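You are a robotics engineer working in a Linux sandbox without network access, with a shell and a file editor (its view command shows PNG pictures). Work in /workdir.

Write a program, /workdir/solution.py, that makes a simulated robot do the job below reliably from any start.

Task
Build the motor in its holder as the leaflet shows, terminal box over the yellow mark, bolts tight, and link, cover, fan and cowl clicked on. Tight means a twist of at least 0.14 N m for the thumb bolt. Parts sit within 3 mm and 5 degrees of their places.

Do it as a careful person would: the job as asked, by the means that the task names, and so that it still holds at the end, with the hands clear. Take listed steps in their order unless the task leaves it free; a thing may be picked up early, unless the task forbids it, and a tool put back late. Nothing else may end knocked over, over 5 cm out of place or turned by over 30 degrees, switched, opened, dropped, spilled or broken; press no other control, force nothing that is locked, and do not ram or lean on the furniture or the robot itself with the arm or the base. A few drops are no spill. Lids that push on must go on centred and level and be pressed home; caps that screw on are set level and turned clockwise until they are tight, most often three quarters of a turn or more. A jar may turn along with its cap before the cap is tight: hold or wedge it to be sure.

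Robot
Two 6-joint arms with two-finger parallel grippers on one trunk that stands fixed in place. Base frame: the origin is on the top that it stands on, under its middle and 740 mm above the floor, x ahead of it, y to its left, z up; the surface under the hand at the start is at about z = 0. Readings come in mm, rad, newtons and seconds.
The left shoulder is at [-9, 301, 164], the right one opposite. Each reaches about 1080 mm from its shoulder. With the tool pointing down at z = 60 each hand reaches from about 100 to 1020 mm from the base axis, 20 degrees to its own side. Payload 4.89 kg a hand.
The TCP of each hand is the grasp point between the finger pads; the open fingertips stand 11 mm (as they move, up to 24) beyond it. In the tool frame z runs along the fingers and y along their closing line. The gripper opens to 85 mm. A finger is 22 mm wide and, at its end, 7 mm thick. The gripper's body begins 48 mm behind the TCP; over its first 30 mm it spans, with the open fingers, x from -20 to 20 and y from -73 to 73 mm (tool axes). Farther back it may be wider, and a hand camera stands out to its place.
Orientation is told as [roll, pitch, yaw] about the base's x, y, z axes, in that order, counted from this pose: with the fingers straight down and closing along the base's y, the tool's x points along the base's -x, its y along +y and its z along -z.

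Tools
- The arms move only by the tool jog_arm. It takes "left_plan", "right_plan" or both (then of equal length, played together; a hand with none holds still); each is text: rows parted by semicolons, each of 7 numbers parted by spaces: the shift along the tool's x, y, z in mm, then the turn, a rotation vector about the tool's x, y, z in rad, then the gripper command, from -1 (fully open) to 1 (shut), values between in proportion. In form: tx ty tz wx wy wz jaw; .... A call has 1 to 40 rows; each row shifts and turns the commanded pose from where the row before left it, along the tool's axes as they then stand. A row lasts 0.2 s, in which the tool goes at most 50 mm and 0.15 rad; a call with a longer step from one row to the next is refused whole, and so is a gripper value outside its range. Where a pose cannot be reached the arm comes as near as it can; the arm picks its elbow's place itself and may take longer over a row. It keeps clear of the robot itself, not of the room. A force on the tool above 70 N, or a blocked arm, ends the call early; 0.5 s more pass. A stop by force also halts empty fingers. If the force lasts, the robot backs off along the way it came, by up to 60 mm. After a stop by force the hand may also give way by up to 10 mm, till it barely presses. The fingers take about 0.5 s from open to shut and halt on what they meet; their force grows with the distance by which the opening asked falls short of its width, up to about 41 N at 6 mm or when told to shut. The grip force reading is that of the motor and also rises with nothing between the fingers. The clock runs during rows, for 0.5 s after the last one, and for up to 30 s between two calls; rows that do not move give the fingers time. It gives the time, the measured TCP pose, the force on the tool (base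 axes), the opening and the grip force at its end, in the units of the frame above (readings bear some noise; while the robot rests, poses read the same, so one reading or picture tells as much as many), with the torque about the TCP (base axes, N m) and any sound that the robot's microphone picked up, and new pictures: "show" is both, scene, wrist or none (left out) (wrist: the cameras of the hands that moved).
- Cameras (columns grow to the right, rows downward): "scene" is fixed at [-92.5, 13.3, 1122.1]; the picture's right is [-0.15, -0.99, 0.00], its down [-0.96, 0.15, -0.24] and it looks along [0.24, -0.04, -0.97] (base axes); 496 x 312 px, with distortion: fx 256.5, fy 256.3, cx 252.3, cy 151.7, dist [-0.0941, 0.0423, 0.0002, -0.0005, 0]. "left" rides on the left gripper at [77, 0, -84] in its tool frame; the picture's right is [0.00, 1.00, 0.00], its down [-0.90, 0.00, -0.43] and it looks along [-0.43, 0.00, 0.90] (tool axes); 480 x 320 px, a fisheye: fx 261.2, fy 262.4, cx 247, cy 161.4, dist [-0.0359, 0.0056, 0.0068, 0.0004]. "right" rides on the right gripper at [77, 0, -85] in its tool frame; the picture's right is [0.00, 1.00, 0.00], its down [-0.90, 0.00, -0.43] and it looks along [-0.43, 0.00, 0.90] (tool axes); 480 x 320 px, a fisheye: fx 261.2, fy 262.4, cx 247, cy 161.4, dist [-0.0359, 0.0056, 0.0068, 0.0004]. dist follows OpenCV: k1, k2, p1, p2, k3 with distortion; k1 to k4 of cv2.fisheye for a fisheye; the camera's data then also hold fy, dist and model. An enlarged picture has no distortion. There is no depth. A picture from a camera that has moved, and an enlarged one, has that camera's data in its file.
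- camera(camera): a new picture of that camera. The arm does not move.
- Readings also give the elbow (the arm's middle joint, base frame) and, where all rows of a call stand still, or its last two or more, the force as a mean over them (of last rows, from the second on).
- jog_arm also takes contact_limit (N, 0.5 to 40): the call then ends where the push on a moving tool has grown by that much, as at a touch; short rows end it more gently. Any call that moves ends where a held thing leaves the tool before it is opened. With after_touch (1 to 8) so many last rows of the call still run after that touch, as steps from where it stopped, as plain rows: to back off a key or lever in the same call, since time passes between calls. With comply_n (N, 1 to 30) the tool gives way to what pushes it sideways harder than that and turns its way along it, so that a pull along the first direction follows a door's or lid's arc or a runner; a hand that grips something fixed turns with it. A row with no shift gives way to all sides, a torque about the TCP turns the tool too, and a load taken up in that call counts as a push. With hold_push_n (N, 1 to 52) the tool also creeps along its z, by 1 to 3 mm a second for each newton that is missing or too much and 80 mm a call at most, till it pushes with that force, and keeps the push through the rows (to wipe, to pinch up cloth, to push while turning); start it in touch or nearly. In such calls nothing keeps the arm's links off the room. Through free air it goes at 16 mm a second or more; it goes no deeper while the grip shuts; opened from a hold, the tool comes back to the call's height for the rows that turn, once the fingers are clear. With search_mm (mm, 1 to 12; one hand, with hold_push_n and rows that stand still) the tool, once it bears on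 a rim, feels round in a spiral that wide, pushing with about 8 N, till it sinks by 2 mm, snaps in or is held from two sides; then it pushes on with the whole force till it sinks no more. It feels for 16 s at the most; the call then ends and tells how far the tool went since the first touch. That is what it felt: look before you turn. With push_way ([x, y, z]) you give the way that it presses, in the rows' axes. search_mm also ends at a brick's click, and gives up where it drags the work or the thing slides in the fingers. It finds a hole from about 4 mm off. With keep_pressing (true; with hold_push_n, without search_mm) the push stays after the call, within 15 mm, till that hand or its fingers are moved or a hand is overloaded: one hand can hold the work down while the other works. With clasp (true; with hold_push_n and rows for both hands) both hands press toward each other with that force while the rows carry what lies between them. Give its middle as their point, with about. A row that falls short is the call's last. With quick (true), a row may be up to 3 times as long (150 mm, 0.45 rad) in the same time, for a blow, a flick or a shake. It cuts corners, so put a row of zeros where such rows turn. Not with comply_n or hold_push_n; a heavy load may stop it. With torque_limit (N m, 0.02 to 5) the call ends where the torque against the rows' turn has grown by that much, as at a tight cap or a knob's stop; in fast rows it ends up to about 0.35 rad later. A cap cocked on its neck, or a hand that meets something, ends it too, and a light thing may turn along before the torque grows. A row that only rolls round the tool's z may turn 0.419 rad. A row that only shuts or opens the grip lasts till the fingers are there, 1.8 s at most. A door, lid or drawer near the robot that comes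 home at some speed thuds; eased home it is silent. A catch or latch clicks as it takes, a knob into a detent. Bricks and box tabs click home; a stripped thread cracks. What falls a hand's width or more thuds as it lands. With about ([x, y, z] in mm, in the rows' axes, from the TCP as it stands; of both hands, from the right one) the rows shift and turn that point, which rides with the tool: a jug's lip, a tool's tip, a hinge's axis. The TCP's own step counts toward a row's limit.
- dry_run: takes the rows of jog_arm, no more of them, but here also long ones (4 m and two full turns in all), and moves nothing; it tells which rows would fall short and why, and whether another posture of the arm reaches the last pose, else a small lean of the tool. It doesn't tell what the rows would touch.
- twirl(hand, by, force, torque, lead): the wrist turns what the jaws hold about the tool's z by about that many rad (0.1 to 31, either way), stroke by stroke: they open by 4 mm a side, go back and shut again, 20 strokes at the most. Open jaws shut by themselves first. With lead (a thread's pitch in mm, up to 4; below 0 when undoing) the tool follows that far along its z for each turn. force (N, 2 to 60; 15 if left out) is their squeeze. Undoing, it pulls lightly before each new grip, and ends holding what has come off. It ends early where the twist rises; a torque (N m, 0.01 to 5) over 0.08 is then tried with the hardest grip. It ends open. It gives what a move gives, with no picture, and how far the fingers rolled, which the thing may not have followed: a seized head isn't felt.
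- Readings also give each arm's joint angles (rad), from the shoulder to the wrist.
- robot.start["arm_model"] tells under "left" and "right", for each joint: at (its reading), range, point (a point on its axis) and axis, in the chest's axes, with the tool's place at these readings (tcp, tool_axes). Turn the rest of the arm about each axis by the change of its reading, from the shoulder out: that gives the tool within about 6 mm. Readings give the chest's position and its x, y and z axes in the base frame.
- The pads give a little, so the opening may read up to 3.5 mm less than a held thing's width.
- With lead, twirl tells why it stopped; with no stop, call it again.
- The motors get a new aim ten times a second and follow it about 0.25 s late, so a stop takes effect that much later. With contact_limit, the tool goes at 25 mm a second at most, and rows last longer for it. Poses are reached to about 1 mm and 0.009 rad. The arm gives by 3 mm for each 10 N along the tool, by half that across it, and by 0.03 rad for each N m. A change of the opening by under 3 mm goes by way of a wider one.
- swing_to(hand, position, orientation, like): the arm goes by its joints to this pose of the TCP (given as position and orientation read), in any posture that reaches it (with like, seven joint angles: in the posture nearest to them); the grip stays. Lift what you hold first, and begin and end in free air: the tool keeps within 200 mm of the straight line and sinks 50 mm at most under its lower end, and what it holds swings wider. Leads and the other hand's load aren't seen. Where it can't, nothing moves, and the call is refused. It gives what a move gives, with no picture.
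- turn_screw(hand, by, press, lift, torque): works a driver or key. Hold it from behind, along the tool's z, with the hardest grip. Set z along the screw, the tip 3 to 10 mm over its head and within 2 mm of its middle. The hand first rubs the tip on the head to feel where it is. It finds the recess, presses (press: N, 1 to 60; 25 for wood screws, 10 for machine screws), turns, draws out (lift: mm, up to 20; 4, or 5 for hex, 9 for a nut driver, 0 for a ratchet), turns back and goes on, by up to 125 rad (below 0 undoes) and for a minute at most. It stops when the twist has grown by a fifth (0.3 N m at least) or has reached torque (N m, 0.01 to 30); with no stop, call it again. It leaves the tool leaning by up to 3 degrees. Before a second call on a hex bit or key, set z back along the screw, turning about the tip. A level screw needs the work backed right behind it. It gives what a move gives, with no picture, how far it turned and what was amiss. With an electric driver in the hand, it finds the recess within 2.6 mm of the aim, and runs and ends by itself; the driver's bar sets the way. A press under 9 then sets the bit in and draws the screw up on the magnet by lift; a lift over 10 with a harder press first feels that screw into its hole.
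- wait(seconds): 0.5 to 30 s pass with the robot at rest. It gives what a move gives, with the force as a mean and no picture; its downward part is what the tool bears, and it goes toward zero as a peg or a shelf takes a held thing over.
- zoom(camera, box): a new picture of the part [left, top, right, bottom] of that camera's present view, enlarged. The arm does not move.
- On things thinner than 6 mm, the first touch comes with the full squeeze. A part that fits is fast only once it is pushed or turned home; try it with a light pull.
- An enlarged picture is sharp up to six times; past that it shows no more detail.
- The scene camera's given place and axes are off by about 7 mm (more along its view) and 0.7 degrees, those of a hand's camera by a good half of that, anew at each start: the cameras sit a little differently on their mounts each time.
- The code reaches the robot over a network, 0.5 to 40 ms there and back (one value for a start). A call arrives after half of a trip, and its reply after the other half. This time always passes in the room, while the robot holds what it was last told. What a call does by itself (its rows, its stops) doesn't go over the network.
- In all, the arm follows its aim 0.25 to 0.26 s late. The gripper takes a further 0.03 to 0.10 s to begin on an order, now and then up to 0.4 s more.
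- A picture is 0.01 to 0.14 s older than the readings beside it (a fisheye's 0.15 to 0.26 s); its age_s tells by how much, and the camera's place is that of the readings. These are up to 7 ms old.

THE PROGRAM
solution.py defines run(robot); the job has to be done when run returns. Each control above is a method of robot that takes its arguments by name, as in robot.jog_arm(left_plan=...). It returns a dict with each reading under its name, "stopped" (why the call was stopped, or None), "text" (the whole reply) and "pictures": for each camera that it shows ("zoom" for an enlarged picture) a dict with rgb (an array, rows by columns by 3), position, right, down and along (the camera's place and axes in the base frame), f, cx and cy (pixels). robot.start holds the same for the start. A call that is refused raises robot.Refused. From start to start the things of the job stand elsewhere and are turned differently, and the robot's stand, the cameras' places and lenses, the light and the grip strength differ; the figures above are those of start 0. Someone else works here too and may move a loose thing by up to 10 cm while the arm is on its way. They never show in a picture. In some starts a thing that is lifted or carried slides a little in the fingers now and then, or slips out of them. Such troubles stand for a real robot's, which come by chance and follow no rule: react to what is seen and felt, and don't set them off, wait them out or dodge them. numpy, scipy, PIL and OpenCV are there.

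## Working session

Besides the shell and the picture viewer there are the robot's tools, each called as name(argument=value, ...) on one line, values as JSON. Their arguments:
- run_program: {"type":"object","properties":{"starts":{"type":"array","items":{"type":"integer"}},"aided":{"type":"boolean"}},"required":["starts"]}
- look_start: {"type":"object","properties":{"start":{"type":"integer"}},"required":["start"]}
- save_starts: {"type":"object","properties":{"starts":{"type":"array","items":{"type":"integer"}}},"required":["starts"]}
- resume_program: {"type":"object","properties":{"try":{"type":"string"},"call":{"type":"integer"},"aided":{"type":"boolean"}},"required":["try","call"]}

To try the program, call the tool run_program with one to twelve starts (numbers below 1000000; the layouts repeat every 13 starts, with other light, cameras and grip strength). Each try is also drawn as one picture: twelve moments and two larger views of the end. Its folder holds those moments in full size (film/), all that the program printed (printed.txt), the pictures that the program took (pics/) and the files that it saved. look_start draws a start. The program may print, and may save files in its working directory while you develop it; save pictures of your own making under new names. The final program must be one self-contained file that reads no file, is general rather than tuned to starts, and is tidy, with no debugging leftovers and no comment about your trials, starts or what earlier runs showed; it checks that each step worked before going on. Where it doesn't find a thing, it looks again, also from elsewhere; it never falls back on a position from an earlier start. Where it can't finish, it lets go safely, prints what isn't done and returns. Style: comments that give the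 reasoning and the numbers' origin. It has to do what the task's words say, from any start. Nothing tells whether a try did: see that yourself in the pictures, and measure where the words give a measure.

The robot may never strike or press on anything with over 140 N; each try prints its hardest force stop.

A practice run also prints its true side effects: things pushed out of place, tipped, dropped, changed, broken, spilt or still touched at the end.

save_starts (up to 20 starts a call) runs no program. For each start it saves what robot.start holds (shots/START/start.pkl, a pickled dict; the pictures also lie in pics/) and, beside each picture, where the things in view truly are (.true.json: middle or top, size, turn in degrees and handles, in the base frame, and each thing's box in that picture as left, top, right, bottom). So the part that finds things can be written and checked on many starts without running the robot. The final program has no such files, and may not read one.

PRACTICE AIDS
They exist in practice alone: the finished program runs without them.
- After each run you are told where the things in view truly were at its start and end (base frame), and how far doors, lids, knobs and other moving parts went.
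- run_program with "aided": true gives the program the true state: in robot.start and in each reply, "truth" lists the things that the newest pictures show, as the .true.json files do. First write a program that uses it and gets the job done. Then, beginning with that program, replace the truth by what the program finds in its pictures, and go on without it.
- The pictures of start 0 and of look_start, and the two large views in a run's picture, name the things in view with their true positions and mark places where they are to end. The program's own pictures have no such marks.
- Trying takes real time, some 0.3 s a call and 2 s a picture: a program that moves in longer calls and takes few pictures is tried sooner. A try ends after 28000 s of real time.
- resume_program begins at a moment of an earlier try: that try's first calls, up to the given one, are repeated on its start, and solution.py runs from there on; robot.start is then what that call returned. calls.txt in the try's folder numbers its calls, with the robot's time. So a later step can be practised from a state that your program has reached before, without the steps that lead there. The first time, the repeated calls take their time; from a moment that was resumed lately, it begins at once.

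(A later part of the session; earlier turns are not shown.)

run_program(starts=[11,13,14,15,16,17,18,19,21,23,25,22], aided=true)

```text
start 11: the program ran to its end; ended at 184 s after 84 calls; force stops 0; side effects: none; picture: runs/025_start11/film.png
truly, at the start (base frame, mm): drive shield middle [258.0, -54.0, 9.0], turned 126.0 degrees; ball bearing middle [87.0, -173.0, 17.0], turned 95.0 degrees; small stator middle [114.0, -50.0, 20.0], turned 99.0 degrees; rotor middle [4.0, 207.0, 58.0], turned 83.0 degrees; spacer sleeve middle [-17.0, -183.0, 18.0], turned 95.0 degrees; ball bearing middle [35.0, -178.0, 17.0], turned 95.0 degrees; rear shield middle [286.0, 276.0, 13.0], turned 73.0 degrees; thumb bolt middle [-3.0, 151.0, 42.0], turned 83.0 degrees; thumb bolt middle [11.0, 262.0, 42.0], turned 83.0 degrees; delta link middle [216.0, -212.0, 10.0], turned 104.0 degrees; terminal cover middle [209.0, -164.0, 13.0], turned 93.0 degrees; fan middle [160.0, 277.0, 9.0], turned 120.0 degrees; fan cowl middle [228.0, 441.0, 13.0], turned 111.0 degrees
truly, at the end (base frame, mm): drive shield middle [258.0, -54.0, 9.0], turned 126.0 degrees; ball bearing middle [87.0, -173.0, 17.0], turned 95.0 degrees; small stator middle [114.0, -50.0, 20.0], turned 99.0 degrees; rotor middle [8.0, 205.0, 58.0], turned 82.0 degrees; spacer sleeve middle [-17.0, -183.0, 18.0], turned 95.0 degrees; ball bearing middle [35.0, -178.0, 17.0], turned 95.0 degrees; rear shield middle [286.0, 276.0, 13.0], turned 73.0 degrees; thumb bolt middle [1.0, 150.0, 42.0], turned 81.0 degrees; thumb bolt middle [16.0, 260.0, 42.0], turned 81.0 degrees; delta link middle [182.0, -100.0, 10.0], turned 90.0 degrees; terminal cover middle [184.0, 4.0, 13.0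], turned 56.0 degrees; fan middle [160.0, 277.0, 9.0], turned 120.0 degrees; fan cowl middle [228.0, 441.0, 13.0], turned 111.0 degrees
flipped link [ 182.01 -100.18   10.05]
TROUBLE cover stopped in row 13 (left hand): the arm was blocked (upper arm on something outside); the commanded pose is now the measured one
The motor is built.
real time 341 cpu 19

start 13: the program ran to its end; ended at 770 s after 483 calls; force stops 0; side effects: none; picture: runs/025_start13/film.png
truly, at the start (base frame, mm): drive shield middle [78.0, 100.0, 9.0], turned -81.0 degrees; ball bearing middle [273.0, 279.0, 17.0], turned -101.0 degrees; small stator middle [214.0, 134.0, 20.0], turned -71.0 degrees; rotor middle [343.0, -231.0, 58.0], turned -91.0 degrees; spacer sleeve middle [375.0, 260.0, 18.0], turned -101.0 degrees; ball bearing middle [324.0, 270.0, 17.0], turned -101.0 degrees; rear shield middle [74.0, -129.0, 13.0], turned -110.0 degrees; thumb bolt middle [344.0, -175.0, 42.0], turned -91.0 degrees; thumb bolt middle [342.0, -287.0, 42.0], turned -91.0 degrees; terminal cover middle [123.0, 265.0, 13.0], turned -126.0 degrees; fan middle [186.0, -231.0, 9.0], turned -96.0 degrees; fan cowl middle [232.0, -339.0, 13.0], turned -60.0 degrees; leaflet middle [515.0, -84.0, 133.0], turned -87.0 degrees; safety goggles middle [528.0, -490.0, 37.0], turned -105.0 degrees; drilled block middle [343.0, -231.0, 17.0], turned -91.0 degrees; bearing plate middle [324.0, 270.0, 9.0], turned -101.0 degrees
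truly, at the end (base frame, mm): drive shield middle [198.0, -30.0, 43.0], turned -89.0 degrees; ball bearing middle [199.0, -30.0, 92.0], turned -99.0 degrees; small stator middle [186.0, -29.0, 68.0], turned -89.0 degrees; rotor middle [199.0, -29.0, 68.0], turned -91.0 degrees; spacer sleeve middle [199.0, -29.0, 83.0], turned -109.0 degrees; ball bearing middle [198.0, -30.0, 52.0], turned -95.0 degrees; rear shield middle [198.0, -30.0, 97.0], turned -90.0 degrees; thumb bolt middle [197.0, 10.0, 82.0], turned -121.0 degrees; thumb bolt middle [199.0, -70.0, 82.0], turned -113.0 degrees; terminal cover middle [157.0, -30.0, 79.0], turned -89.0 degrees; fan middle [199.0, -29.0, 115.0], turned -111.0 degrees; fan cowl middle [198.0, -30.0, 117.0], turned -59.0 degrees; drilled block middle [343.0, -231.0, 17.0], turned -91.0 degrees; leaflet middle [515.0, -84.0, 133.0], turned -87.0 degrees; bearing plate middle [325.0, 270.0, 9.0], turned -100.0 degrees
second bolt: fitted
bolts: tight
fan: fitted
cowl: fitted
The motor is built.
real time 1811 cpu 83

start 14: the program ran to its end; ended at 889 s after 505 calls; force stops 0; side effects: none; picture: runs/025_start14/film.png
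truly, at the start (base frame, mm): drive shield middle [9.0, 135.0, 9.0], turned -91.0 degrees; ball bearing middle [221.0, 331.0, 17.0], turned -79.0 degrees; small stator middle [291.0, 198.0, 20.0], turned -80.0 degrees; rotor middle [288.0, -152.0, 58.0], turned -108.0 degrees; spacer sleeve middle [323.0, 350.0, 18.0], turned -79.0 degrees; ball bearing middle [272.0, 340.0, 17.0], turned -79.0 degrees; rear shield middle [29.0, -140.0, 13.0], turned -86.0 degrees; thumb bolt middle [305.0, -99.0, 42.0], turned -108.0 degrees; thumb bolt middle [271.0, -206.0, 42.0], turned -108.0 degrees; delta link middle [159.0, 206.0, 10.0], turned -79.0 degrees; terminal cover middle [74.0, 211.0, 13.0], turned -99.0 degrees; fan middle [99.0, -171.0, 9.0], turned -93.0 degrees; fan cowl middle [183.0, -325.0, 13.0], turned -63.0 degrees; leaflet middle [508.0, 61.0, 133.0], turned -96.0 degrees; safety goggles middle [528.0, -440.0, 37.0], turned -105.0 degrees; drilled block middle [288.0, -152.0, 17.0], turned -108.0 degrees
truly, at the end (base frame, mm): drive shield middle [198.0, 20.0, 43.0], turned -89.0 degrees; ball bearing middle [198.0, 20.0, 92.0], turned -74.0 degrees; small stator middle [186.0, 19.0, 68.0], turned -89.0 degrees; rotor middle [198.0, 19.0, 68.0], turned -101.0 degrees; spacer sleeve middle [198.0, 19.0, 83.0], turned -75.0 degrees; ball bearing middle [198.0, 19.0, 52.0], turned -76.0 degrees; rear shield middle [198.0, 20.0, 97.0], turned -90.0 degrees; thumb bolt middle [199.0, -20.0, 82.0], turned -134.0 degrees; thumb bolt middle [198.0, 60.0, 82.0], turned -169.0 degrees; terminal cover middle [157.0, 19.0, 79.0], turned -90.0 degrees; fan middle [198.0, 19.0, 115.0], turned -64.0 degrees; fan cowl middle [198.0, 20.0, 117.0], turned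 -34.0 degrees; drilled block middle [288.0, -153.0, 17.0], turned -108.0 degrees; leaflet middle [508.0, 61.0, 133.0], turned -96.0 degrees; bearing plate middle [271.0, 340.0, 9.0], turned -79.0 degrees
second bolt: fitted
bolts: tight
fan: fitted
cowl: fitted
The motor is built.
real time 1951 cpu 95

start 15: the program ran to its end; ended at 671 s after 475 calls; force stops 0; side effects: none; picture: runs/025_start15/film.png
truly, at the start (base frame, mm): ball bearing middle [280.0, 269.0, 17.0], turned -75.0 degrees; small stator middle [187.0, 140.0, 20.0], turned -55.0 degrees; rotor middle [306.0, -216.0, 58.0], turned -106.0 degrees; spacer sleeve middle [381.0, 295.0, 18.0], turned -75.0 degrees; ball bearing middle [330.0, 282.0, 17.0], turned -75.0 degrees; rear shield middle [28.0, -182.0, 13.0], turned -113.0 degrees; thumb bolt middle [322.0, -162.0, 42.0], turned -106.0 degrees; thumb bolt middle [290.0, -270.0, 42.0], turned -106.0 degrees; delta link middle [123.0, 303.0, 10.0], turned -51.0 degrees; terminal cover middle [144.0, 248.0, 13.0], turned -73.0 degrees; fan middle [131.0, -174.0, 9.0], turned -76.0 degrees; fan cowl middle [239.0, -375.0, 13.0], turned -94.0 degrees; leaflet middle [514.0, -26.0, 133.0], turned -92.0 degrees; safety goggles middle [528.0, -490.0, 37.0], turned -105.0 degrees
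truly, at the end (base frame, mm): drive shield middle [198.0, -30.0, 43.0], turned -90.0 degrees; ball bearing middle [198.0, -30.0, 52.0], turned -76.0 degrees; small stator middle [186.0, -29.0, 68.0], turned -89.0 degrees; rotor middle [198.0, -30.0, 68.0], turned -110.0 degrees; spacer sleeve middle [198.0, -30.0, 83.0], turned -69.0 degrees; ball bearing middle [198.0, -30.0, 92.0], turned -81.0 degrees; rear shield middle [198.0, -29.0, 98.0], turned -77.0 degrees; thumb bolt middle [83.0, -144.0, 7.0], turned -8.0 degrees; thumb bolt middle [85.0, -5.0, 7.0], turned 79.0 degrees; terminal cover middle [157.0, -30.0, 79.0], turned -89.0 degrees; fan middle [131.0, -174.0, 9.0], turned -76.0 degrees; fan cowl middle [239.0, -375.0, 13.0], turned -94.0 degrees; drilled block middle [306.0, -216.0, 17.0], turned -106.0 degrees; leaflet middle [514.0, -26.0, 133.0], turned -92.0 degrees
the first bolt is not tight yet
the second bolt is not tight yet
the first bolt is not tight yet
the second bolt is not tight yet
Stopped: the bolts do not get tight. Not done: fan, cowl, tightening the bolts.
real time 1334 cpu 43

start 16: the program ran to its end; ended at 698 s after 412 calls; force stops 0; side effects: none; picture: runs/025_start16/film.png
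truly, at the start (base frame, mm): drive shield middle [33.0, 140.0, 9.0], turned -96.0 degrees; ball bearing middle [228.0, 260.0, 17.0], turned -95.0 degrees; small stator middle [214.0, 134.0, 20.0], turned -64.0 degrees; rotor middle [323.0, -218.0, 58.0], turned -99.0 degrees; spacer sleeve middle [331.0, 251.0, 18.0], turned -95.0 degrees; ball bearing middle [279.0, 255.0, 17.0], turned -95.0 degrees; rear shield middle [43.0, -215.0, 13.0], turned -70.0 degrees; thumb bolt middle [332.0, -163.0, 42.0], turned -99.0 degrees; thumb bolt middle [314.0, -274.0, 42.0], turned -99.0 degrees; delta link middle [63.0, 248.0, 10.0], turned -93.0 degrees; terminal cover middle [124.0, 221.0, 13.0], turned -78.0 degrees; fan middle [168.0, -205.0, 9.0], turned -108.0 degrees; fan cowl middle [214.0, -317.0, 13.0], turned -56.0 degrees; leaflet middle [512.0, 2.0, 133.0], turned -96.0 degrees; safety goggles middle [528.0, -490.0, 37.0], turned -105.0 degrees; drilled block middle [323.0, -218.0, 17.0], turned -99.0 degrees
truly, at the end (base frame, mm): drive shield middle [198.0, -30.0, 43.0], turned -89.0 degrees; ball bearing middle [197.0, -30.0, 52.0], turned -90.0 degrees; small stator middle [185.0, -31.0, 68.0], turned -90.0 degrees; rotor middle [197.0, -30.0, 68.0], turned -96.0 degrees; spacer sleeve middle [197.0, -30.0, 83.0], turned -92.0 degrees; ball bearing middle [197.0, -30.0, 92.0], turned -90.0 degrees; rear shield middle [198.0, -31.0, 97.0], turned -90.0 degrees; thumb bolt middle [197.0, 10.0, 82.0], turned -159.0 degrees; thumb bolt middle [198.0, -70.0, 82.0], turned -129.0 degrees; terminal cover middle [156.0, -31.0, 79.0], turned -89.0 degrees; fan middle [197.0, -30.0, 115.0], turned -108.0 degrees; fan cowl middle [198.0, -31.0, 117.0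], turned -55.0 degrees; drilled block middle [323.0, -218.0, 17.0], turned -99.0 degrees; leaflet middle [512.0, 2.0, 133.0], turned -96.0 degrees; bearing plate middle [279.0, 255.0, 9.0], turned -95.0 degrees
second bolt: fitted
bolts: tight
fan: fitted
cowl: fitted
The motor is built.
real time 1552 cpu 72

start 17: the program ran to its end; ended at 609 s after 391 calls; force stops 0; side effects: none; picture: runs/025_start17/film.png
truly, at the start (base frame, mm): drive shield middle [99.0, 143.0, 9.0], turned -77.0 degrees; ball bearing middle [223.0, 240.0, 17.0], turned -85.0 degrees; small stator middle [280.0, 119.0, 20.0], turned -76.0 degrees; rotor middle [351.0, -135.0, 58.0], turned -64.0 degrees; spacer sleeve middle [326.0, 249.0, 18.0], turned -85.0 degrees; ball bearing middle [274.0, 244.0, 17.0], turned -85.0 degrees; rear shield middle [20.0, -174.0, 13.0], turned -86.0 degrees; thumb bolt middle [327.0, -85.0, 42.0], turned -64.0 degrees; thumb bolt middle [376.0, -186.0, 42.0], turned -64.0 degrees; delta link middle [11.0, 184.0, 10.0], turned -48.0 degrees; terminal cover middle [39.0, 249.0, 13.0], turned -82.0 degrees; fan middle [205.0, -178.0, 9.0], turned -74.0 degrees; fan cowl middle [133.0, -292.0, 13.0], turned -92.0 degrees; leaflet middle [531.0, -22.0, 133.0], turned -89.0 degrees; safety goggles middle [528.0, -490.0, 37.0], turned -105.0 degrees; drilled block middle [351.0, -135.0, 17.0], turned -64.0 degrees
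truly, at the end (base frame, mm): drive shield middle [198.0, -30.0, 43.0], turned -90.0 degrees; ball bearing middle [197.0, -30.0, 92.0], turned -86.0 degrees; small stator middle [185.0, -30.0, 68.0], turned -90.0 degrees; rotor middle [197.0, -30.0, 68.0], turned -64.0 degrees; spacer sleeve middle [198.0, -29.0, 83.0], turned -98.0 degrees; ball bearing middle [197.0, -30.0, 52.0], turned -85.0 degrees; rear shield middle [197.0, -30.0, 97.0], turned -90.0 degrees; thumb bolt middle [198.0, 10.0, 82.0], turned -103.0 degrees; thumb bolt middle [198.0, -70.0, 82.0], turned -79.0 degrees; terminal cover middle [157.0, -30.0, 79.0], turned -90.0 degrees; fan middle [197.0, -30.0, 115.0], turned -74.0 degrees; fan cowl middle [197.0, -30.0, 117.0], turned -92.0 degrees; drilled block middle [351.0, -135.0, 17.0], turned -64.0 degrees; leaflet middle [531.0, -22.0, 133.0], turned -89.0 degrees; bearing plate middle [277.0, 244.0, 9.0], turned -85.0 degrees
second bolt: fitted
bolts: tight
fan: fitted
cowl: fitted
The motor is built.
real time 1483 cpu 38

start 18: the program ran to its end; ended at 715 s after 452 calls; force stops 0; side effects: none; picture: runs/025_start18/film.png
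truly, at the start (base frame, mm): drive shield middle [115.0, 101.0, 9.0], turned -64.0 degrees; ball bearing middle [249.0, 248.0, 17.0], turned -66.0 degrees; small stator middle [247.0, 118.0, 20.0], turned -85.0 degrees; rotor middle [253.0, -204.0, 58.0], turned -76.0 degrees; spacer sleeve middle [344.0, 290.0, 18.0], turned -66.0 degrees; ball bearing middle [297.0, 269.0, 17.0], turned -66.0 degrees; rear shield middle [36.0, -200.0, 13.0], turned -78.0 degrees; thumb bolt middle [239.0, -150.0, 42.0], turned -76.0 degrees; thumb bolt middle [266.0, -258.0, 42.0], turned -76.0 degrees; delta link middle [18.0, 145.0, 10.0], turned -103.0 degrees; terminal cover middle [115.0, 259.0, 13.0], turned -86.0 degrees; fan middle [156.0, -214.0, 9.0], turned -54.0 degrees; fan cowl middle [175.0, -349.0, 13.0], turned -61.0 degrees; safety goggles middle [528.0, -490.0, 37.0], turned -105.0 degrees; leaflet middle [478.0, -57.0, 133.0], turned -77.0 degrees; drilled block middle [253.0, -204.0, 17.0], turned -76.0 degrees
truly, at the end (base frame, mm): drive shield middle [198.0, -30.0, 43.0], turned -90.0 degrees; ball bearing middle [198.0, -29.0, 92.0], turned 174.0 degrees; small stator middle [185.0, -30.0, 68.0], turned -90.0 degrees; rotor middle [198.0, -29.0, 68.0], turned -74.0 degrees; spacer sleeve middle [198.0, -29.0, 83.0], turned -61.0 degrees; ball bearing middle [198.0, -29.0, 52.0], turned -63.0 degrees; rear shield middle [198.0, -30.0, 97.0], turned -90.0 degrees; thumb bolt middle [198.0, 10.0, 82.0], turned -135.0 degrees; thumb bolt middle [198.0, -70.0, 82.0], turned -100.0 degrees; delta link middle [157.0, -30.0, 77.0], turned -90.0 degrees; terminal cover middle [157.0, -30.0, 79.0], turned -90.0 degrees; fan middle [198.0, -29.0, 115.0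], turned -54.0 degrees; fan cowl middle [198.0, -30.0, 117.0], turned -36.0 degrees; drilled block middle [253.0, -204.0, 17.0], turned -76.0 degrees; leaflet middle [478.0, -57.0, 133.0], turned -77.0 degrees; bearing plate middle [300.0, 268.0, 9.0], turned -66.0 degrees
second bolt: fitted
bolts: tight
fan: fitted
cowl: fitted
The motor is built.
real time 1673 cpu 50

start 19: the program ran to its end; ended at 552 s after 378 calls; force stops 0; side effects: motor pegs tipped; motor bearing1 on the floor; picture: runs/025_start19/film.png
truly, at the start (base frame, mm): drive shield middle [25.0, 166.0, 9.0], turned -109.0 degrees; small stator middle [207.0, 181.0, 20.0], turned -73.0 degrees; rotor middle [347.0, -92.0, 58.0], turned -82.0 degrees; spacer sleeve middle [295.0, 345.0, 18.0], turned -87.0 degrees; ball bearing middle [243.0, 342.0, 17.0], turned -87.0 degrees; rear shield middle [13.0, -171.0, 13.0], turned -104.0 degrees; thumb bolt middle [340.0, -36.0, 42.0], turned -82.0 degrees; thumb bolt middle [355.0, -148.0, 42.0], turned -82.0 degrees; fan middle [120.0, -172.0, 9.0], turned -127.0 degrees; fan cowl middle [233.0, -317.0, 13.0], turned -89.0 degrees; leaflet middle [504.0, -1.0, 133.0], turned -88.0 degrees; safety goggles middle [528.0, -440.0, 37.0], turned -105.0 degrees; drilled block middle [347.0, -92.0, 17.0], turned -82.0 degrees
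truly, at the end (base frame, mm): small stator middle [186.0, 19.0, 68.0], turned -90.0 degrees; rotor middle [198.0, 19.0, 68.0], turned -80.0 degrees; spacer sleeve middle [199.0, 19.0, 83.0], turned -65.0 degrees; ball bearing middle [198.0, 19.0, 52.0], turned -77.0 degrees; rear shield middle [13.0, -171.0, 13.0], turned -104.0 degrees; thumb bolt middle [340.0, -36.0, 42.0], turned -82.0 degrees; thumb bolt middle [355.0, -148.0, 42.0], turned -82.0 degrees; terminal cover middle [157.0, 19.0, 79.0], turned -91.0 degrees; fan middle [120.0, -172.0, 9.0], turned -127.0 degrees; fan cowl middle [233.0, -317.0, 13.0], turned -89.0 degrees; drilled block middle [347.0, -92.0, 17.0], turned -82.0 degrees
second bearing: it was not found
second bearing: it was not found
second bearing: it was not found
second bearing: it was not found
Stopped: the second bearing could not be fitted. Not done: second bearing, rear shield, first bolt, second bolt, fan, cowl, tightening the bolts.
real time 1092 cpu 72

start 21: the program ran to its end; ended at 167 s after 200 calls; force stops 0; side effects: none; picture: runs/025_start21/film.png
truly, at the start (base frame, mm): drive shield middle [174.0, 227.0, 9.0], turned -109.0 degrees; ball bearing middle [249.0, 363.0, 17.0], turned -91.0 degrees; small stator middle [290.0, 256.0, 20.0], turned -92.0 degrees; rotor middle [284.0, -159.0, 58.0], turned -117.0 degrees; spacer sleeve middle [353.0, 361.0, 18.0], turned -91.0 degrees; ball bearing middle [301.0, 362.0, 17.0], turned -91.0 degrees; rear shield middle [77.0, -121.0, 13.0], turned -99.0 degrees; thumb bolt middle [310.0, -109.0, 42.0], turned -117.0 degrees; thumb bolt middle [259.0, -209.0, 42.0], turned -117.0 degrees; terminal cover middle [18.0, 219.0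, 13.0], turned -85.0 degrees; fan middle [174.0, -66.0, 9.0], turned -84.0 degrees; fan cowl middle [33.0, -235.0, 13.0], turned -78.0 degrees; leaflet middle [497.0, 1.0, 133.0], turned -86.0 degrees; bearing plate middle [301.0, 362.0, 9.0], turned -91.0 degrees; safety goggles middle [528.0, -390.0, 37.0], turned -105.0 degrees; drilled block middle [284.0, -159.0, 17.0], turned -117.0 degrees
truly, at the end (base frame, mm): drive shield middle [198.0, 70.0, 43.0], turned -90.0 degrees; ball bearing middle [249.0, 363.0, 17.0], turned -91.0 degrees; small stator middle [186.0, 70.0, 68.0], turned -91.0 degrees; rotor middle [284.0, -159.0, 58.0], turned -117.0 degrees; spacer sleeve middle [353.0, 361.0, 18.0], turned -91.0 degrees; ball bearing middle [198.0, 70.0, 52.0], turned -90.0 degrees; rear shield middle [77.0, -121.0, 13.0], turned -99.0 degrees; thumb bolt middle [310.0, -109.0, 42.0], turned -117.0 degrees; thumb bolt middle [259.0, -209.0, 42.0], turned -117.0 degrees; delta link middle [36.0, 267.0, 10.0], turned -79.0 degrees; terminal cover middle [18.0, 219.0, 13.0], turned -85.0 degrees; fan middle [174.0, -66.0, 9.0], turned -84.0 degrees; fan cowl middle [33.0, -235.0, 13.0], turned -78.0 degrees; leaflet middle [497.0, 1.0, 133.0], turned -86.0 degrees; drilled block middle [284.0, -159.0, 17.0], turned -117.0 degrees; bearing plate middle [301.0, 362.0, 9.0], turned -91.0 degrees
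link: neither hand can get at it
link: neither hand can get at it
link: neither hand can get at it
link: neither hand can get at it
Stopped: the link could not be fitted. Not done: link, cover, rotor, sleeve, second bearing, rear shield, first bolt, second bolt, fan, cowl, tightening the bolts.
real time 370 cpu 26

start 23: the program ran to its end; ended at 750 s after 461 calls; force stops 0; side effects: none; picture: runs/025_start23/film.png
truly, at the start (base frame, mm): drive shield middle [150.0, 128.0, 9.0], turned -66.0 degrees; ball bearing middle [223.0, 299.0, 17.0], turned -81.0 degrees; small stator middle [265.0, 162.0, 20.0], turned -82.0 degrees; rotor middle [281.0, -251.0, 58.0], turned -115.0 degrees; spacer sleeve middle [325.0, 315.0, 18.0], turned -81.0 degrees; ball bearing middle [274.0, 307.0, 17.0], turned -81.0 degrees; rear shield middle [25.0, -142.0, 13.0], turned -122.0 degrees; thumb bolt middle [305.0, -200.0, 42.0], turned -115.0 degrees; thumb bolt middle [257.0, -301.0, 42.0], turned -115.0 degrees; delta link middle [17.0, 166.0, 10.0], turned -84.0 degrees; terminal cover middle [148.0, 220.0, 13.0], turned -105.0 degrees; fan middle [135.0, -173.0, 9.0], turned -67.0 degrees; fan cowl middle [91.0, -287.0, 13.0], turned -88.0 degrees; leaflet middle [508.0, -43.0, 133.0], turned -88.0 degrees; safety goggles middle [528.0, -490.0, 37.0], turned -105.0 degrees; drilled block middle [281.0, -251.0, 17.0], turned -115.0 degrees
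truly, at the end (base frame, mm): drive shield middle [198.0, -30.0, 43.0], turned -90.0 degrees; ball bearing middle [198.0, -29.0, 92.0], turned -78.0 degrees; small stator middle [186.0, -30.0, 68.0], turned -90.0 degrees; rotor middle [198.0, -29.0, 68.0], turned -113.0 degrees; spacer sleeve middle [198.0, -29.0, 83.0], turned -75.0 degrees; ball bearing middle [198.0, -30.0, 52.0], turned -79.0 degrees; rear shield middle [198.0, -30.0, 97.0], turned -90.0 degrees; thumb bolt middle [198.0, 10.0, 82.0], turned -170.0 degrees; thumb bolt middle [199.0, -70.0, 82.0], turned -145.0 degrees; terminal cover middle [157.0, -30.0, 79.0], turned -89.0 degrees; fan middle [198.0, -29.0, 115.0], turned -67.0 degrees; fan cowl middle [92.0, -286.0, 13.0], turned -86.0 degrees; leaflet middle [554.0, -92.0, 133.0], turned -90.0 degrees; drilled block middle [281.0, -251.0, 17.0], turned -115.0 degrees; safety goggles middle [528.0, -490.0, 37.0], turned -105.0 degrees
cowl: stopped in row 35 (left hand): the arm was blocked (hand on something outside); the commanded pose is now the measured one
cowl: the left arm did not get there
cowl: stopped in row 18 (right hand): the arm was blocked; the commanded pose is now the measured one
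cowl: stopped in row 3 (right hand): the arm was blocked (hand on something outside); the commanded pose is now the measured one
Stopped: the cowl could not be fitted. Not done: cowl.
real time 1675 cpu 59

start 25: the program ran to its end; ended at 670 s after 423 calls; force stops 0; side effects: none; picture: runs/025_start25/film.png
truly, at the start (base frame, mm): drive shield middle [35.0, 127.0, 9.0], turned -66.0 degrees; ball bearing middle [270.0, 216.0, 17.0], turned -72.0 degrees; small stator middle [172.0, 156.0, 20.0], turned -95.0 degrees; rotor middle [268.0, -234.0, 58.0], turned -83.0 degrees; spacer sleeve middle [369.0, 248.0, 18.0], turned -72.0 degrees; ball bearing middle [319.0, 232.0, 17.0], turned -72.0 degrees; rear shield middle [14.0, -116.0, 13.0], turned -106.0 degrees; thumb bolt middle [261.0, -179.0, 42.0], turned -83.0 degrees; thumb bolt middle [275.0, -290.0, 42.0], turned -83.0 degrees; delta link middle [64.0, 267.0, 10.0], turned -50.0 degrees; terminal cover middle [162.0, 267.0, 13.0], turned -123.0 degrees; fan middle [165.0, -213.0, 9.0], turned -103.0 degrees; fan cowl middle [66.0, -247.0, 13.0], turned -66.0 degrees; safety goggles middle [528.0, -490.0, 37.0], turned -105.0 degrees; leaflet middle [459.0, -98.0, 133.0], turned -96.0 degrees; bearing plate middle [319.0, 232.0, 9.0], turned -72.0 degrees
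truly, at the end (base frame, mm): drive shield middle [198.0, -31.0, 43.0], turned -90.0 degrees; ball bearing middle [198.0, -31.0, 92.0], turned -73.0 degrees; small stator middle [185.0, -31.0, 68.0], turned -89.0 degrees; rotor middle [198.0, -31.0, 68.0], turned -82.0 degrees; spacer sleeve middle [198.0, -31.0, 83.0], turned -66.0 degrees; ball bearing middle [198.0, -31.0, 52.0], turned -75.0 degrees; rear shield middle [198.0, -31.0, 97.0], turned -90.0 degrees; thumb bolt middle [198.0, 9.0, 82.0], turned -136.0 degrees; thumb bolt middle [198.0, -71.0, 82.0], turned -101.0 degrees; delta link middle [157.0, -31.0, 77.0], turned -89.0 degrees; terminal cover middle [157.0, -31.0, 79.0], turned -89.0 degrees; fan middle [198.0, -31.0, 115.0], turned -104.0 degrees; fan cowl middle [198.0, -31.0, 117.0], turned -66.0 degrees; leaflet middle [459.0, -98.0, 133.0], turned -96.0 degrees; drilled block middle [268.0, -234.0, 17.0], turned -83.0 degrees; bearing plate middle [319.0, 232.0, 9.0], turned -72.0 degrees
second bolt: fitted
bolts: tight
fan: fitted
cowl: fitted
The motor is built.
real time 1611 cpu 38

start 22: the program ran to its end; ended at 738 s after 447 calls; force stops 0; side effects: none; picture: runs/025_start22/film.png
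truly, at the start (base frame, mm): drive shield middle [7.0, 135.0, 9.0], turned -43.0 degrees; ball bearing middle [139.0, 275.0, 17.0], turned -77.0 degrees; small stator middle [231.0, 137.0, 20.0], turned -104.0 degrees; rotor middle [332.0, -167.0, 58.0], turned -83.0 degrees; spacer sleeve middle [240.0, 298.0, 18.0], turned -77.0 degrees; ball bearing middle [189.0, 287.0, 17.0], turned -77.0 degrees; rear shield middle [2.0, -144.0, 13.0], turned -119.0 degrees; thumb bolt middle [325.0, -112.0, 42.0], turned -83.0 degrees; thumb bolt middle [338.0, -223.0, 42.0], turned -83.0 degrees; delta link middle [9.0, 221.0, 10.0], turned -59.0 degrees; terminal cover middle [148.0, 124.0, 13.0], turned -66.0 degrees; fan middle [230.0, -125.0, 9.0], turned -121.0 degrees; fan cowl middle [185.0, -346.0, 13.0], turned -84.0 degrees; leaflet middle [481.0, -10.0, 133.0], turned -91.0 degrees; drilled block middle [332.0, -167.0, 17.0], turned -83.0 degrees; safety goggles middle [478.0, -490.0, 37.0], turned -105.0 degrees
truly, at the end (base frame, mm): drive shield middle [148.0, -30.0, 43.0], turned -89.0 degrees; ball bearing middle [148.0, -30.0, 92.0], turned -76.0 degrees; small stator middle [136.0, -30.0, 68.0], turned -89.0 degrees; rotor middle [148.0, -30.0, 68.0], turned -81.0 degrees; spacer sleeve middle [149.0, -30.0, 83.0], turned -77.0 degrees; ball bearing middle [148.0, -29.0, 52.0], turned -74.0 degrees; rear shield middle [148.0, -30.0, 97.0], turned -90.0 degrees; thumb bolt middle [148.0, 10.0, 82.0], turned -147.0 degrees; thumb bolt middle [149.0, -70.0, 82.0], turned -100.0 degrees; delta link middle [107.0, -30.0, 77.0], turned -89.0 degrees; terminal cover middle [107.0, -30.0, 79.0], turned -89.0 degrees; fan middle [148.0, -30.0, 115.0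], turned -116.0 degrees; fan cowl middle [148.0, -30.0, 117.0], turned -84.0 degrees; drilled block middle [332.0, -168.0, 17.0], turned -83.0 degrees; leaflet middle [481.0, -10.0, 133.0], turned -91.0 degrees; bearing plate middle [189.0, 287.0, 9.0], turned -77.0 degrees
fan: fitted
cowl: it is not where it was seen
cowl: the right arm has no room to look
cowl: fitted
The motor is built.
real time 1616 cpu 70
```

```bash
cd /workdir && wc src/*.py dev/*.py && cat src/a_head.py src/b_motion.py
```

```text
   77   212  1666 src/a_head.py
  221  1412 10479 src/b_motion.py
  341  2355 16883 src/c_vision.py
  170  1350  9956 src/d_parts.py
  213  1425 11254 src/e_bench.py
  467  2819 22667 src/f_job.py
   34   122  1795 dev/dbg.py
   18    57   808 dev/e1.py
   13    26   851 dev/e2.py
   20    33  1261 dev/e3.py
   23    65   969 dev/e4.py
   26    71  1166 dev/e5.py
   49   103  2709 dev/e6.py
   76   184  4474 dev/e7.py
    7    12   596 dev/e7a.py
    4     5   196 dev/e7b.py
   17    29  1196 dev/e8.py
   14    36   698 dev/e9.py
   31    95  1704 dev/flip.py
   37   135  2423 dev/hooks.py
   71   185  3417 dev/lib0.py
    5     7    99 dev/quiet.py
 1934 10738 97267 total
import collections
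import functools
import itertools

import cv2
import numpy as np
from scipy.optimize import least_squares
from scipy.spatial.distance import cdist
from scipy.spatial.transform import Rotation

# ---------------------------------------------------------------------------
# Poses: 4 x 4 matrices in the base frame, mm and rad
# ---------------------------------------------------------------------------

DOWN = np.diag([-1.0, 1.0, -1.0, 1.0])      # the tool's axes at orientation [0, 0, 0]
DEG = np.pi / 180


def pose(x=0.0, y=0.0, z=0.0, yaw=0.0, pitch=0.0, roll=0.0):
    T = np.eye(4)
    T[:3, :3] = Rotation.from_euler('xyz', [roll, pitch, yaw]).as_matrix()
    T[:3, 3] = x, y, z
    return T


def nudge(v):
    """The pose that shifts by v[:3] and turns by the rotation vector v[3:]."""
    T = np.eye(4)
    T[:3, :3] = Rotation.from_rotvec(v[3:]).as_matrix()
    T[:3, 3] = v[:3]
    return T


def inv(T):
    return np.linalg.inv(T)


def apply(T, points):
    return np.asarray(points, float) @ T[:3, :3].T + T[:3, 3]


def as_vector(T):
    return np.r_[T[:3, 3], Rotation.from_matrix(T[:3, :3]).as_rotvec()]


def wrap(angle, period=2 * np.pi):
    return (angle + period / 2) % period - period / 2


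def yaw_of(T):
    return np.arctan2(T[1, 0], T[0, 0])


def tilt_of(T):
    return np.arccos(np.clip(T[2, 2], -1, 1))


def raised(T, dz):
    return pose(z=dz) @ T


def at_height(T, z):
    return raised(T, z - T[2, 3])


def norm(v):
    return np.linalg.norm(v, axis=-1)


def unit(v):
    return v / (norm(v)[..., None] + 1e-12)


class Trouble(Exception):
    """A step did not work out; the caller may try it again."""


# ---------------------------------------------------------------------------
# The arms: kinematics, clearance and moves
# ---------------------------------------------------------------------------

# Link lengths, read from robot.start["arm_model"].
SHOULDER_Z, UPPER_ARM, FOREARM, WRIST, HAND = 164.0, 425.0, 392.0, 100.0, 242.0
SHOULDER_SIDE, HAND_SIDE = 138.0, 134.0      # offsets from the plane of the forearm
STIFFNESS = 2.7                              # N for each mm that the tool is told to go too far

# The robot is modelled by balls (x, y, z, radius), sized so that they touch within about 10 mm
# of where dry_run refuses. These are the camera mast between the arms: foot, bracket and pole.
MAST = np.array([[0, 0, 5, 51], [0, 0, 28, 51], [-3, 0, 77, 38], [-35, 0, 77, 38], [-67, 0, 77, 38]]
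                + [[-5 - 0.235 * h, 0, 130 + h, 16] for h in range(0, 600, 20)], float)


def tip_reach(opening):
    """How far the fingertips stand beyond the TCP: they swing on 57 mm links."""
    return np.sqrt(57.0 ** 2 - (opening / 2 - 5.4) ** 2) - 32.6


def hand_balls(opening):
    """The hand and its camera in the tool frame."""
    half, tip = opening / 2, tip_reach(opening)
    balls = [[0, 0, -80, 40], [0, 0, -115, 45], [0, 0, -150, 45], [0, 0, -185, 45],
             [0, 0, -220, 45], [0, 0, -255, 45], [80, 0, -98, 22], [52, 0, -112, 22]]
    for s in (-1, 1):
        balls += [[x, s * (half + 3.5), tip - z, 4] for x in (-7, 0, 7) for z in (3.5, 10, 17)]
        balls += [[0, s * (half + 8), tip - 30, 11], [0, s * (half + 14), tip - 52, 17],
                  [0, s * (42 + half / 4), -61, 21]]
    return np.array(balls, float)


def gap(balls, others):
    """The least distance between two sets of balls."""
    return (cdist(balls[:, :3], others[:, :3]) - balls[:, 3:] - others[:, 3]).min()


def moved_balls(T, balls):
    return np.column_stack([apply(T, balls[:, :3]), balls[:, 3]])


def ball_chain(a, b, radius, count):
    return np.append(a, radius) + np.outer(np.arange(count) / (count - 1), np.append(b - a, 0))


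class Arm:
    """One arm. It keeps track of the commanded pose (aim), from which jog_arm's rows count."""

    def __init__(self, robot, side, readings):
        self.robot, self.side, self.readings = robot, side, readings
        self.sign = 1 if side == 'left' else -1
        self.base = np.array([60.0, 420.0 * self.sign, SHOULDER_Z])
        self.aim = self.measured()
        self.opening = 85.0         # as commanded
        self.mount = MOUNT          # the camera's pose in the tool frame, until it is calibrated
        self.heard = ''

    # Readings

    def read(self, name):
        return np.array(self.readings[self.side + '_' + name], float)

    def measured(self):
        roll, pitch, yaw = self.read('orientation')
        return pose(*self.read('position'), yaw, pitch, roll) @ DOWN

    def width(self):
        return float(self.read('grip_width'))

    def call(self, tool, **arguments):
        reply = getattr(self.robot, tool)(**arguments)
        self.readings.update(reply)
        self.heard += str(reply.get('heard', ''))
        return reply

    # Geometry

    def posture(self, T):
        """For a tool pose, elbow up: the arm's heading, its last joint's angle (twist), the
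        wrist's distance from the shoulder (span) and the links' balls. None if out of reach."""
        along = T[:3, 2]
        knuckle = T[:3, 3] - HAND * along
        dx, dy = (knuckle - self.base)[:2]
        reach = np.hypot(dx, dy)
        if reach < HAND_SIDE + 10:
            return None
        heading = np.arctan2(dy, dx) + self.sign * np.arcsin(HAND_SIDE / reach)
        out = np.array([np.cos(heading), np.sin(heading), 0])
        side = self.sign * np.array([out[1], -out[0], 0])
        link = unit(self.sign * np.cross(side, along))
        wrist = knuckle - WRIST * link - HAND_SIDE * side
        r, z = (wrist - self.base) @ out, wrist[2] - SHOULDER_Z
        span = np.hypot(r, z)
        if not 100 < span < UPPER_ARM + FOREARM - 10:
            return None
        lift = np.arctan2(z, r) + np.arccos(
            (UPPER_ARM ** 2 + span ** 2 - FOREARM ** 2) / (2 * UPPER_ARM * span))
        elbow = self.base + UPPER_ARM * (np.cos(lift) * out + [0, 0, np.sin(lift)])
        offset = SHOULDER_SIDE * side
        upper = np.vstack([[*self.base[:2], 16, 105], ball_chain(self.base * [1, 1, 0], self.base, 76, 5),
                           ball_chain(self.base, self.base + 1.1 * offset, 80, 5),
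                           ball_chain(self.base + offset, elbow + offset, 45, 12)])
        lower = np.vstack([ball_chain(elbow + offset, elbow, 50, 4), ball_chain(elbow, wrist, 43, 12),
                           ball_chain(wrist, knuckle - WRIST * link, 36, 6),
                           ball_chain(knuckle - (WRIST + 28) * link, knuckle, 39, 6)])
        twist = np.arctan2(np.cross(link, T[:3, 0]) @ along, -link @ T[:3, 0])
        return dict(heading=heading, twist=twist, span=span, upper=upper, lower=lower)

    def balls(self, T):
        p = self.posture(T)
        return np.vstack([p['upper'], p['lower'], moved_balls(T, hand_balls(85))])

    def clearance(self, T, hand, around):
        """The room (mm) that arm and hand have at a tool pose, from the arm itself and from the
        balls around. Its limits count too: dry_run stops the span at 153 mm, and the last joint
        ends at 175 degrees."""
        p = self.posture(T)
        if p is None or abs(p['heading']) > 165 * DEG:
            return -100.0
        hand = moved_balls(T, hand)
        return min(p['span'] - 153, 2 * (168 - abs(p['twist']) / DEG),
                   gap(hand, p['upper']), gap(np.vstack([hand, p['lower']]), around))

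    def coordinates(self, T):
        """x, y, z, yaw, pitch, roll, with the yaw counted as the last joint has to go."""
        roll, pitch, yaw = Rotation.from_matrix((T @ DOWN)[:3, :3]).as_euler('xyz')
        p = self.posture(T)
        middle = p['heading'] + p['twist'] if p else 0.0
        return np.r_[T[:3, 3], middle + wrap(yaw - middle), pitch, roll]

    def path(self, targets, step=45.0, turn=0.14, start=None):
        """The poses of the rows that lead from the aim through the targets in straight lines."""
        poses, a = [], self.coordinates(self.aim if start is None else start)
        for b in map(self.coordinates, targets):
            n = int(np.ceil(max(norm((b - a)[:3]) / step, np.abs(b - a)[3:].sum() / turn) - 1e-6))
            poses += [pose(*(a + (b - a) * i / n)) @ DOWN for i in range(1, n + 1)]
            a = b
        return poses or [targets[-1]]

    def polar(self, heading, reach, z):
        """Tool down, last joint in its middle; the heading counts outward from straight ahead."""
        return pose(*self.base[:2], z, self.sign * heading) @ pose(reach, -self.sign * HAND_SIDE) @ DOWN

    def parking_way(self):
        """Up, then round the base toward the mast: that turns the shoulder, which stands out
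        sideways, to the back and leaves the table about this arm's foot to the other arm."""
        return [self.polar(-heading * DEG, 300 - heading, 620) for heading in (50, 67, 84, 100)]

    # Moves

    def plan(self, poses):
        jaw = np.clip(1 - self.opening / 42.5, -1, 1)
        rows = [np.r_[as_vector(inv(a) @ b), jaw] for a, b in zip([self.aim] + poses, poses)]
        return {self.side + '_plan': ';'.join(' '.join('%.5f' % v for v in row) for row in rows)}

    def can_go(self, targets):
        try:
            reply = self.robot.dry_run(**self.plan(self.path(targets, 400, 0.7)))
        except self.robot.Refused:
            return False
        return 'fall short' not in reply['text']

    def follow(self, poses, **options):
        """Jog through the poses. Gives why it stopped, or None; after a stop or a push the
        commanded pose is where the tool got to."""
        for i in range(0, len(poses), 40):
            rows = poses[i:i + 40]
            reply = self.call('jog_arm', **self.plan(rows), **options)
            stop = reply['stopped'] or ('out of reach' if 'out of reach' in reply['text'] else None)
            self.aim = self.measured() if stop or 'hold_push_n' in options else rows[-1]
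            if stop:
                return stop
        return None

    def move(self, *targets, step=45.0):
        """Go through free air. The arm misses by more after a long last row, so that is split up."""
        poses = self.path(targets, step)
        before = ([self.aim] + poses)[-2]
        stop = self.follow(poses[:-1] + self.path(poses[-1:], 15, start=before) + poses[-1:])
        if norm((self.measured() - targets[-1])[:3, 3]) > (4 if stop else 15):
            self.aim = self.measured()
            raise Trouble(stop or 'the %s arm did not get there' % self.side)

    def settle(self, T):
        """Go to T exactly. Part of the error stays from move to move and part is drawn anew at
        each approach (0.6 mm), so only 70 % of it is corrected at a time."""
        self.move(T, step=15)
        for _ in range(4):
            error = as_vector(inv(T) @ self.measured())
            if norm(error[:2]) < 0.7 and abs(error[2]) < 1.2 and norm(error[3:]) < 0.01:
                break
            self.aim = T @ nudge(0.7 * error)
            self.move(raised(T, 2), T)

    def lower(self, z, step=1.6):
        """Sink to the height z, by default at 8 mm/s, where a touch on steel stays gentle.
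        True if it touched; the commanded pose then stays on its line."""
        T = at_height(self.aim, z)
        touched = self.follow(self.path([T], step), contact_limit=6) is not None
        if touched:
            self.aim = at_height(T, self.measured()[2, 3])
        return touched

    def press(self, force):
        """Push down with about this force and ease off again."""
        self.follow(self.path([raised(self.aim, -force / STIFFNESS)], 1.3))
        self.follow([at_height(self.aim, self.measured()[2, 3])])

    def feel_in(self, force):
        """Let the held part, which bears on a rim, feel for its hole."""
        self.follow([self.aim] * 3, hold_push_n=force, search_mm=4, push_way=(-self.aim[2, :3]).tolist())

    def set_opening(self, opening):
        self.opening = opening
        self.follow([self.aim])

    def holds(self, width):
        """The pads give, so the opening reads up to 3.5 mm less than what they hold."""
        return self.opening < width and width - 3.5 < self.width() < width + 1.5
```

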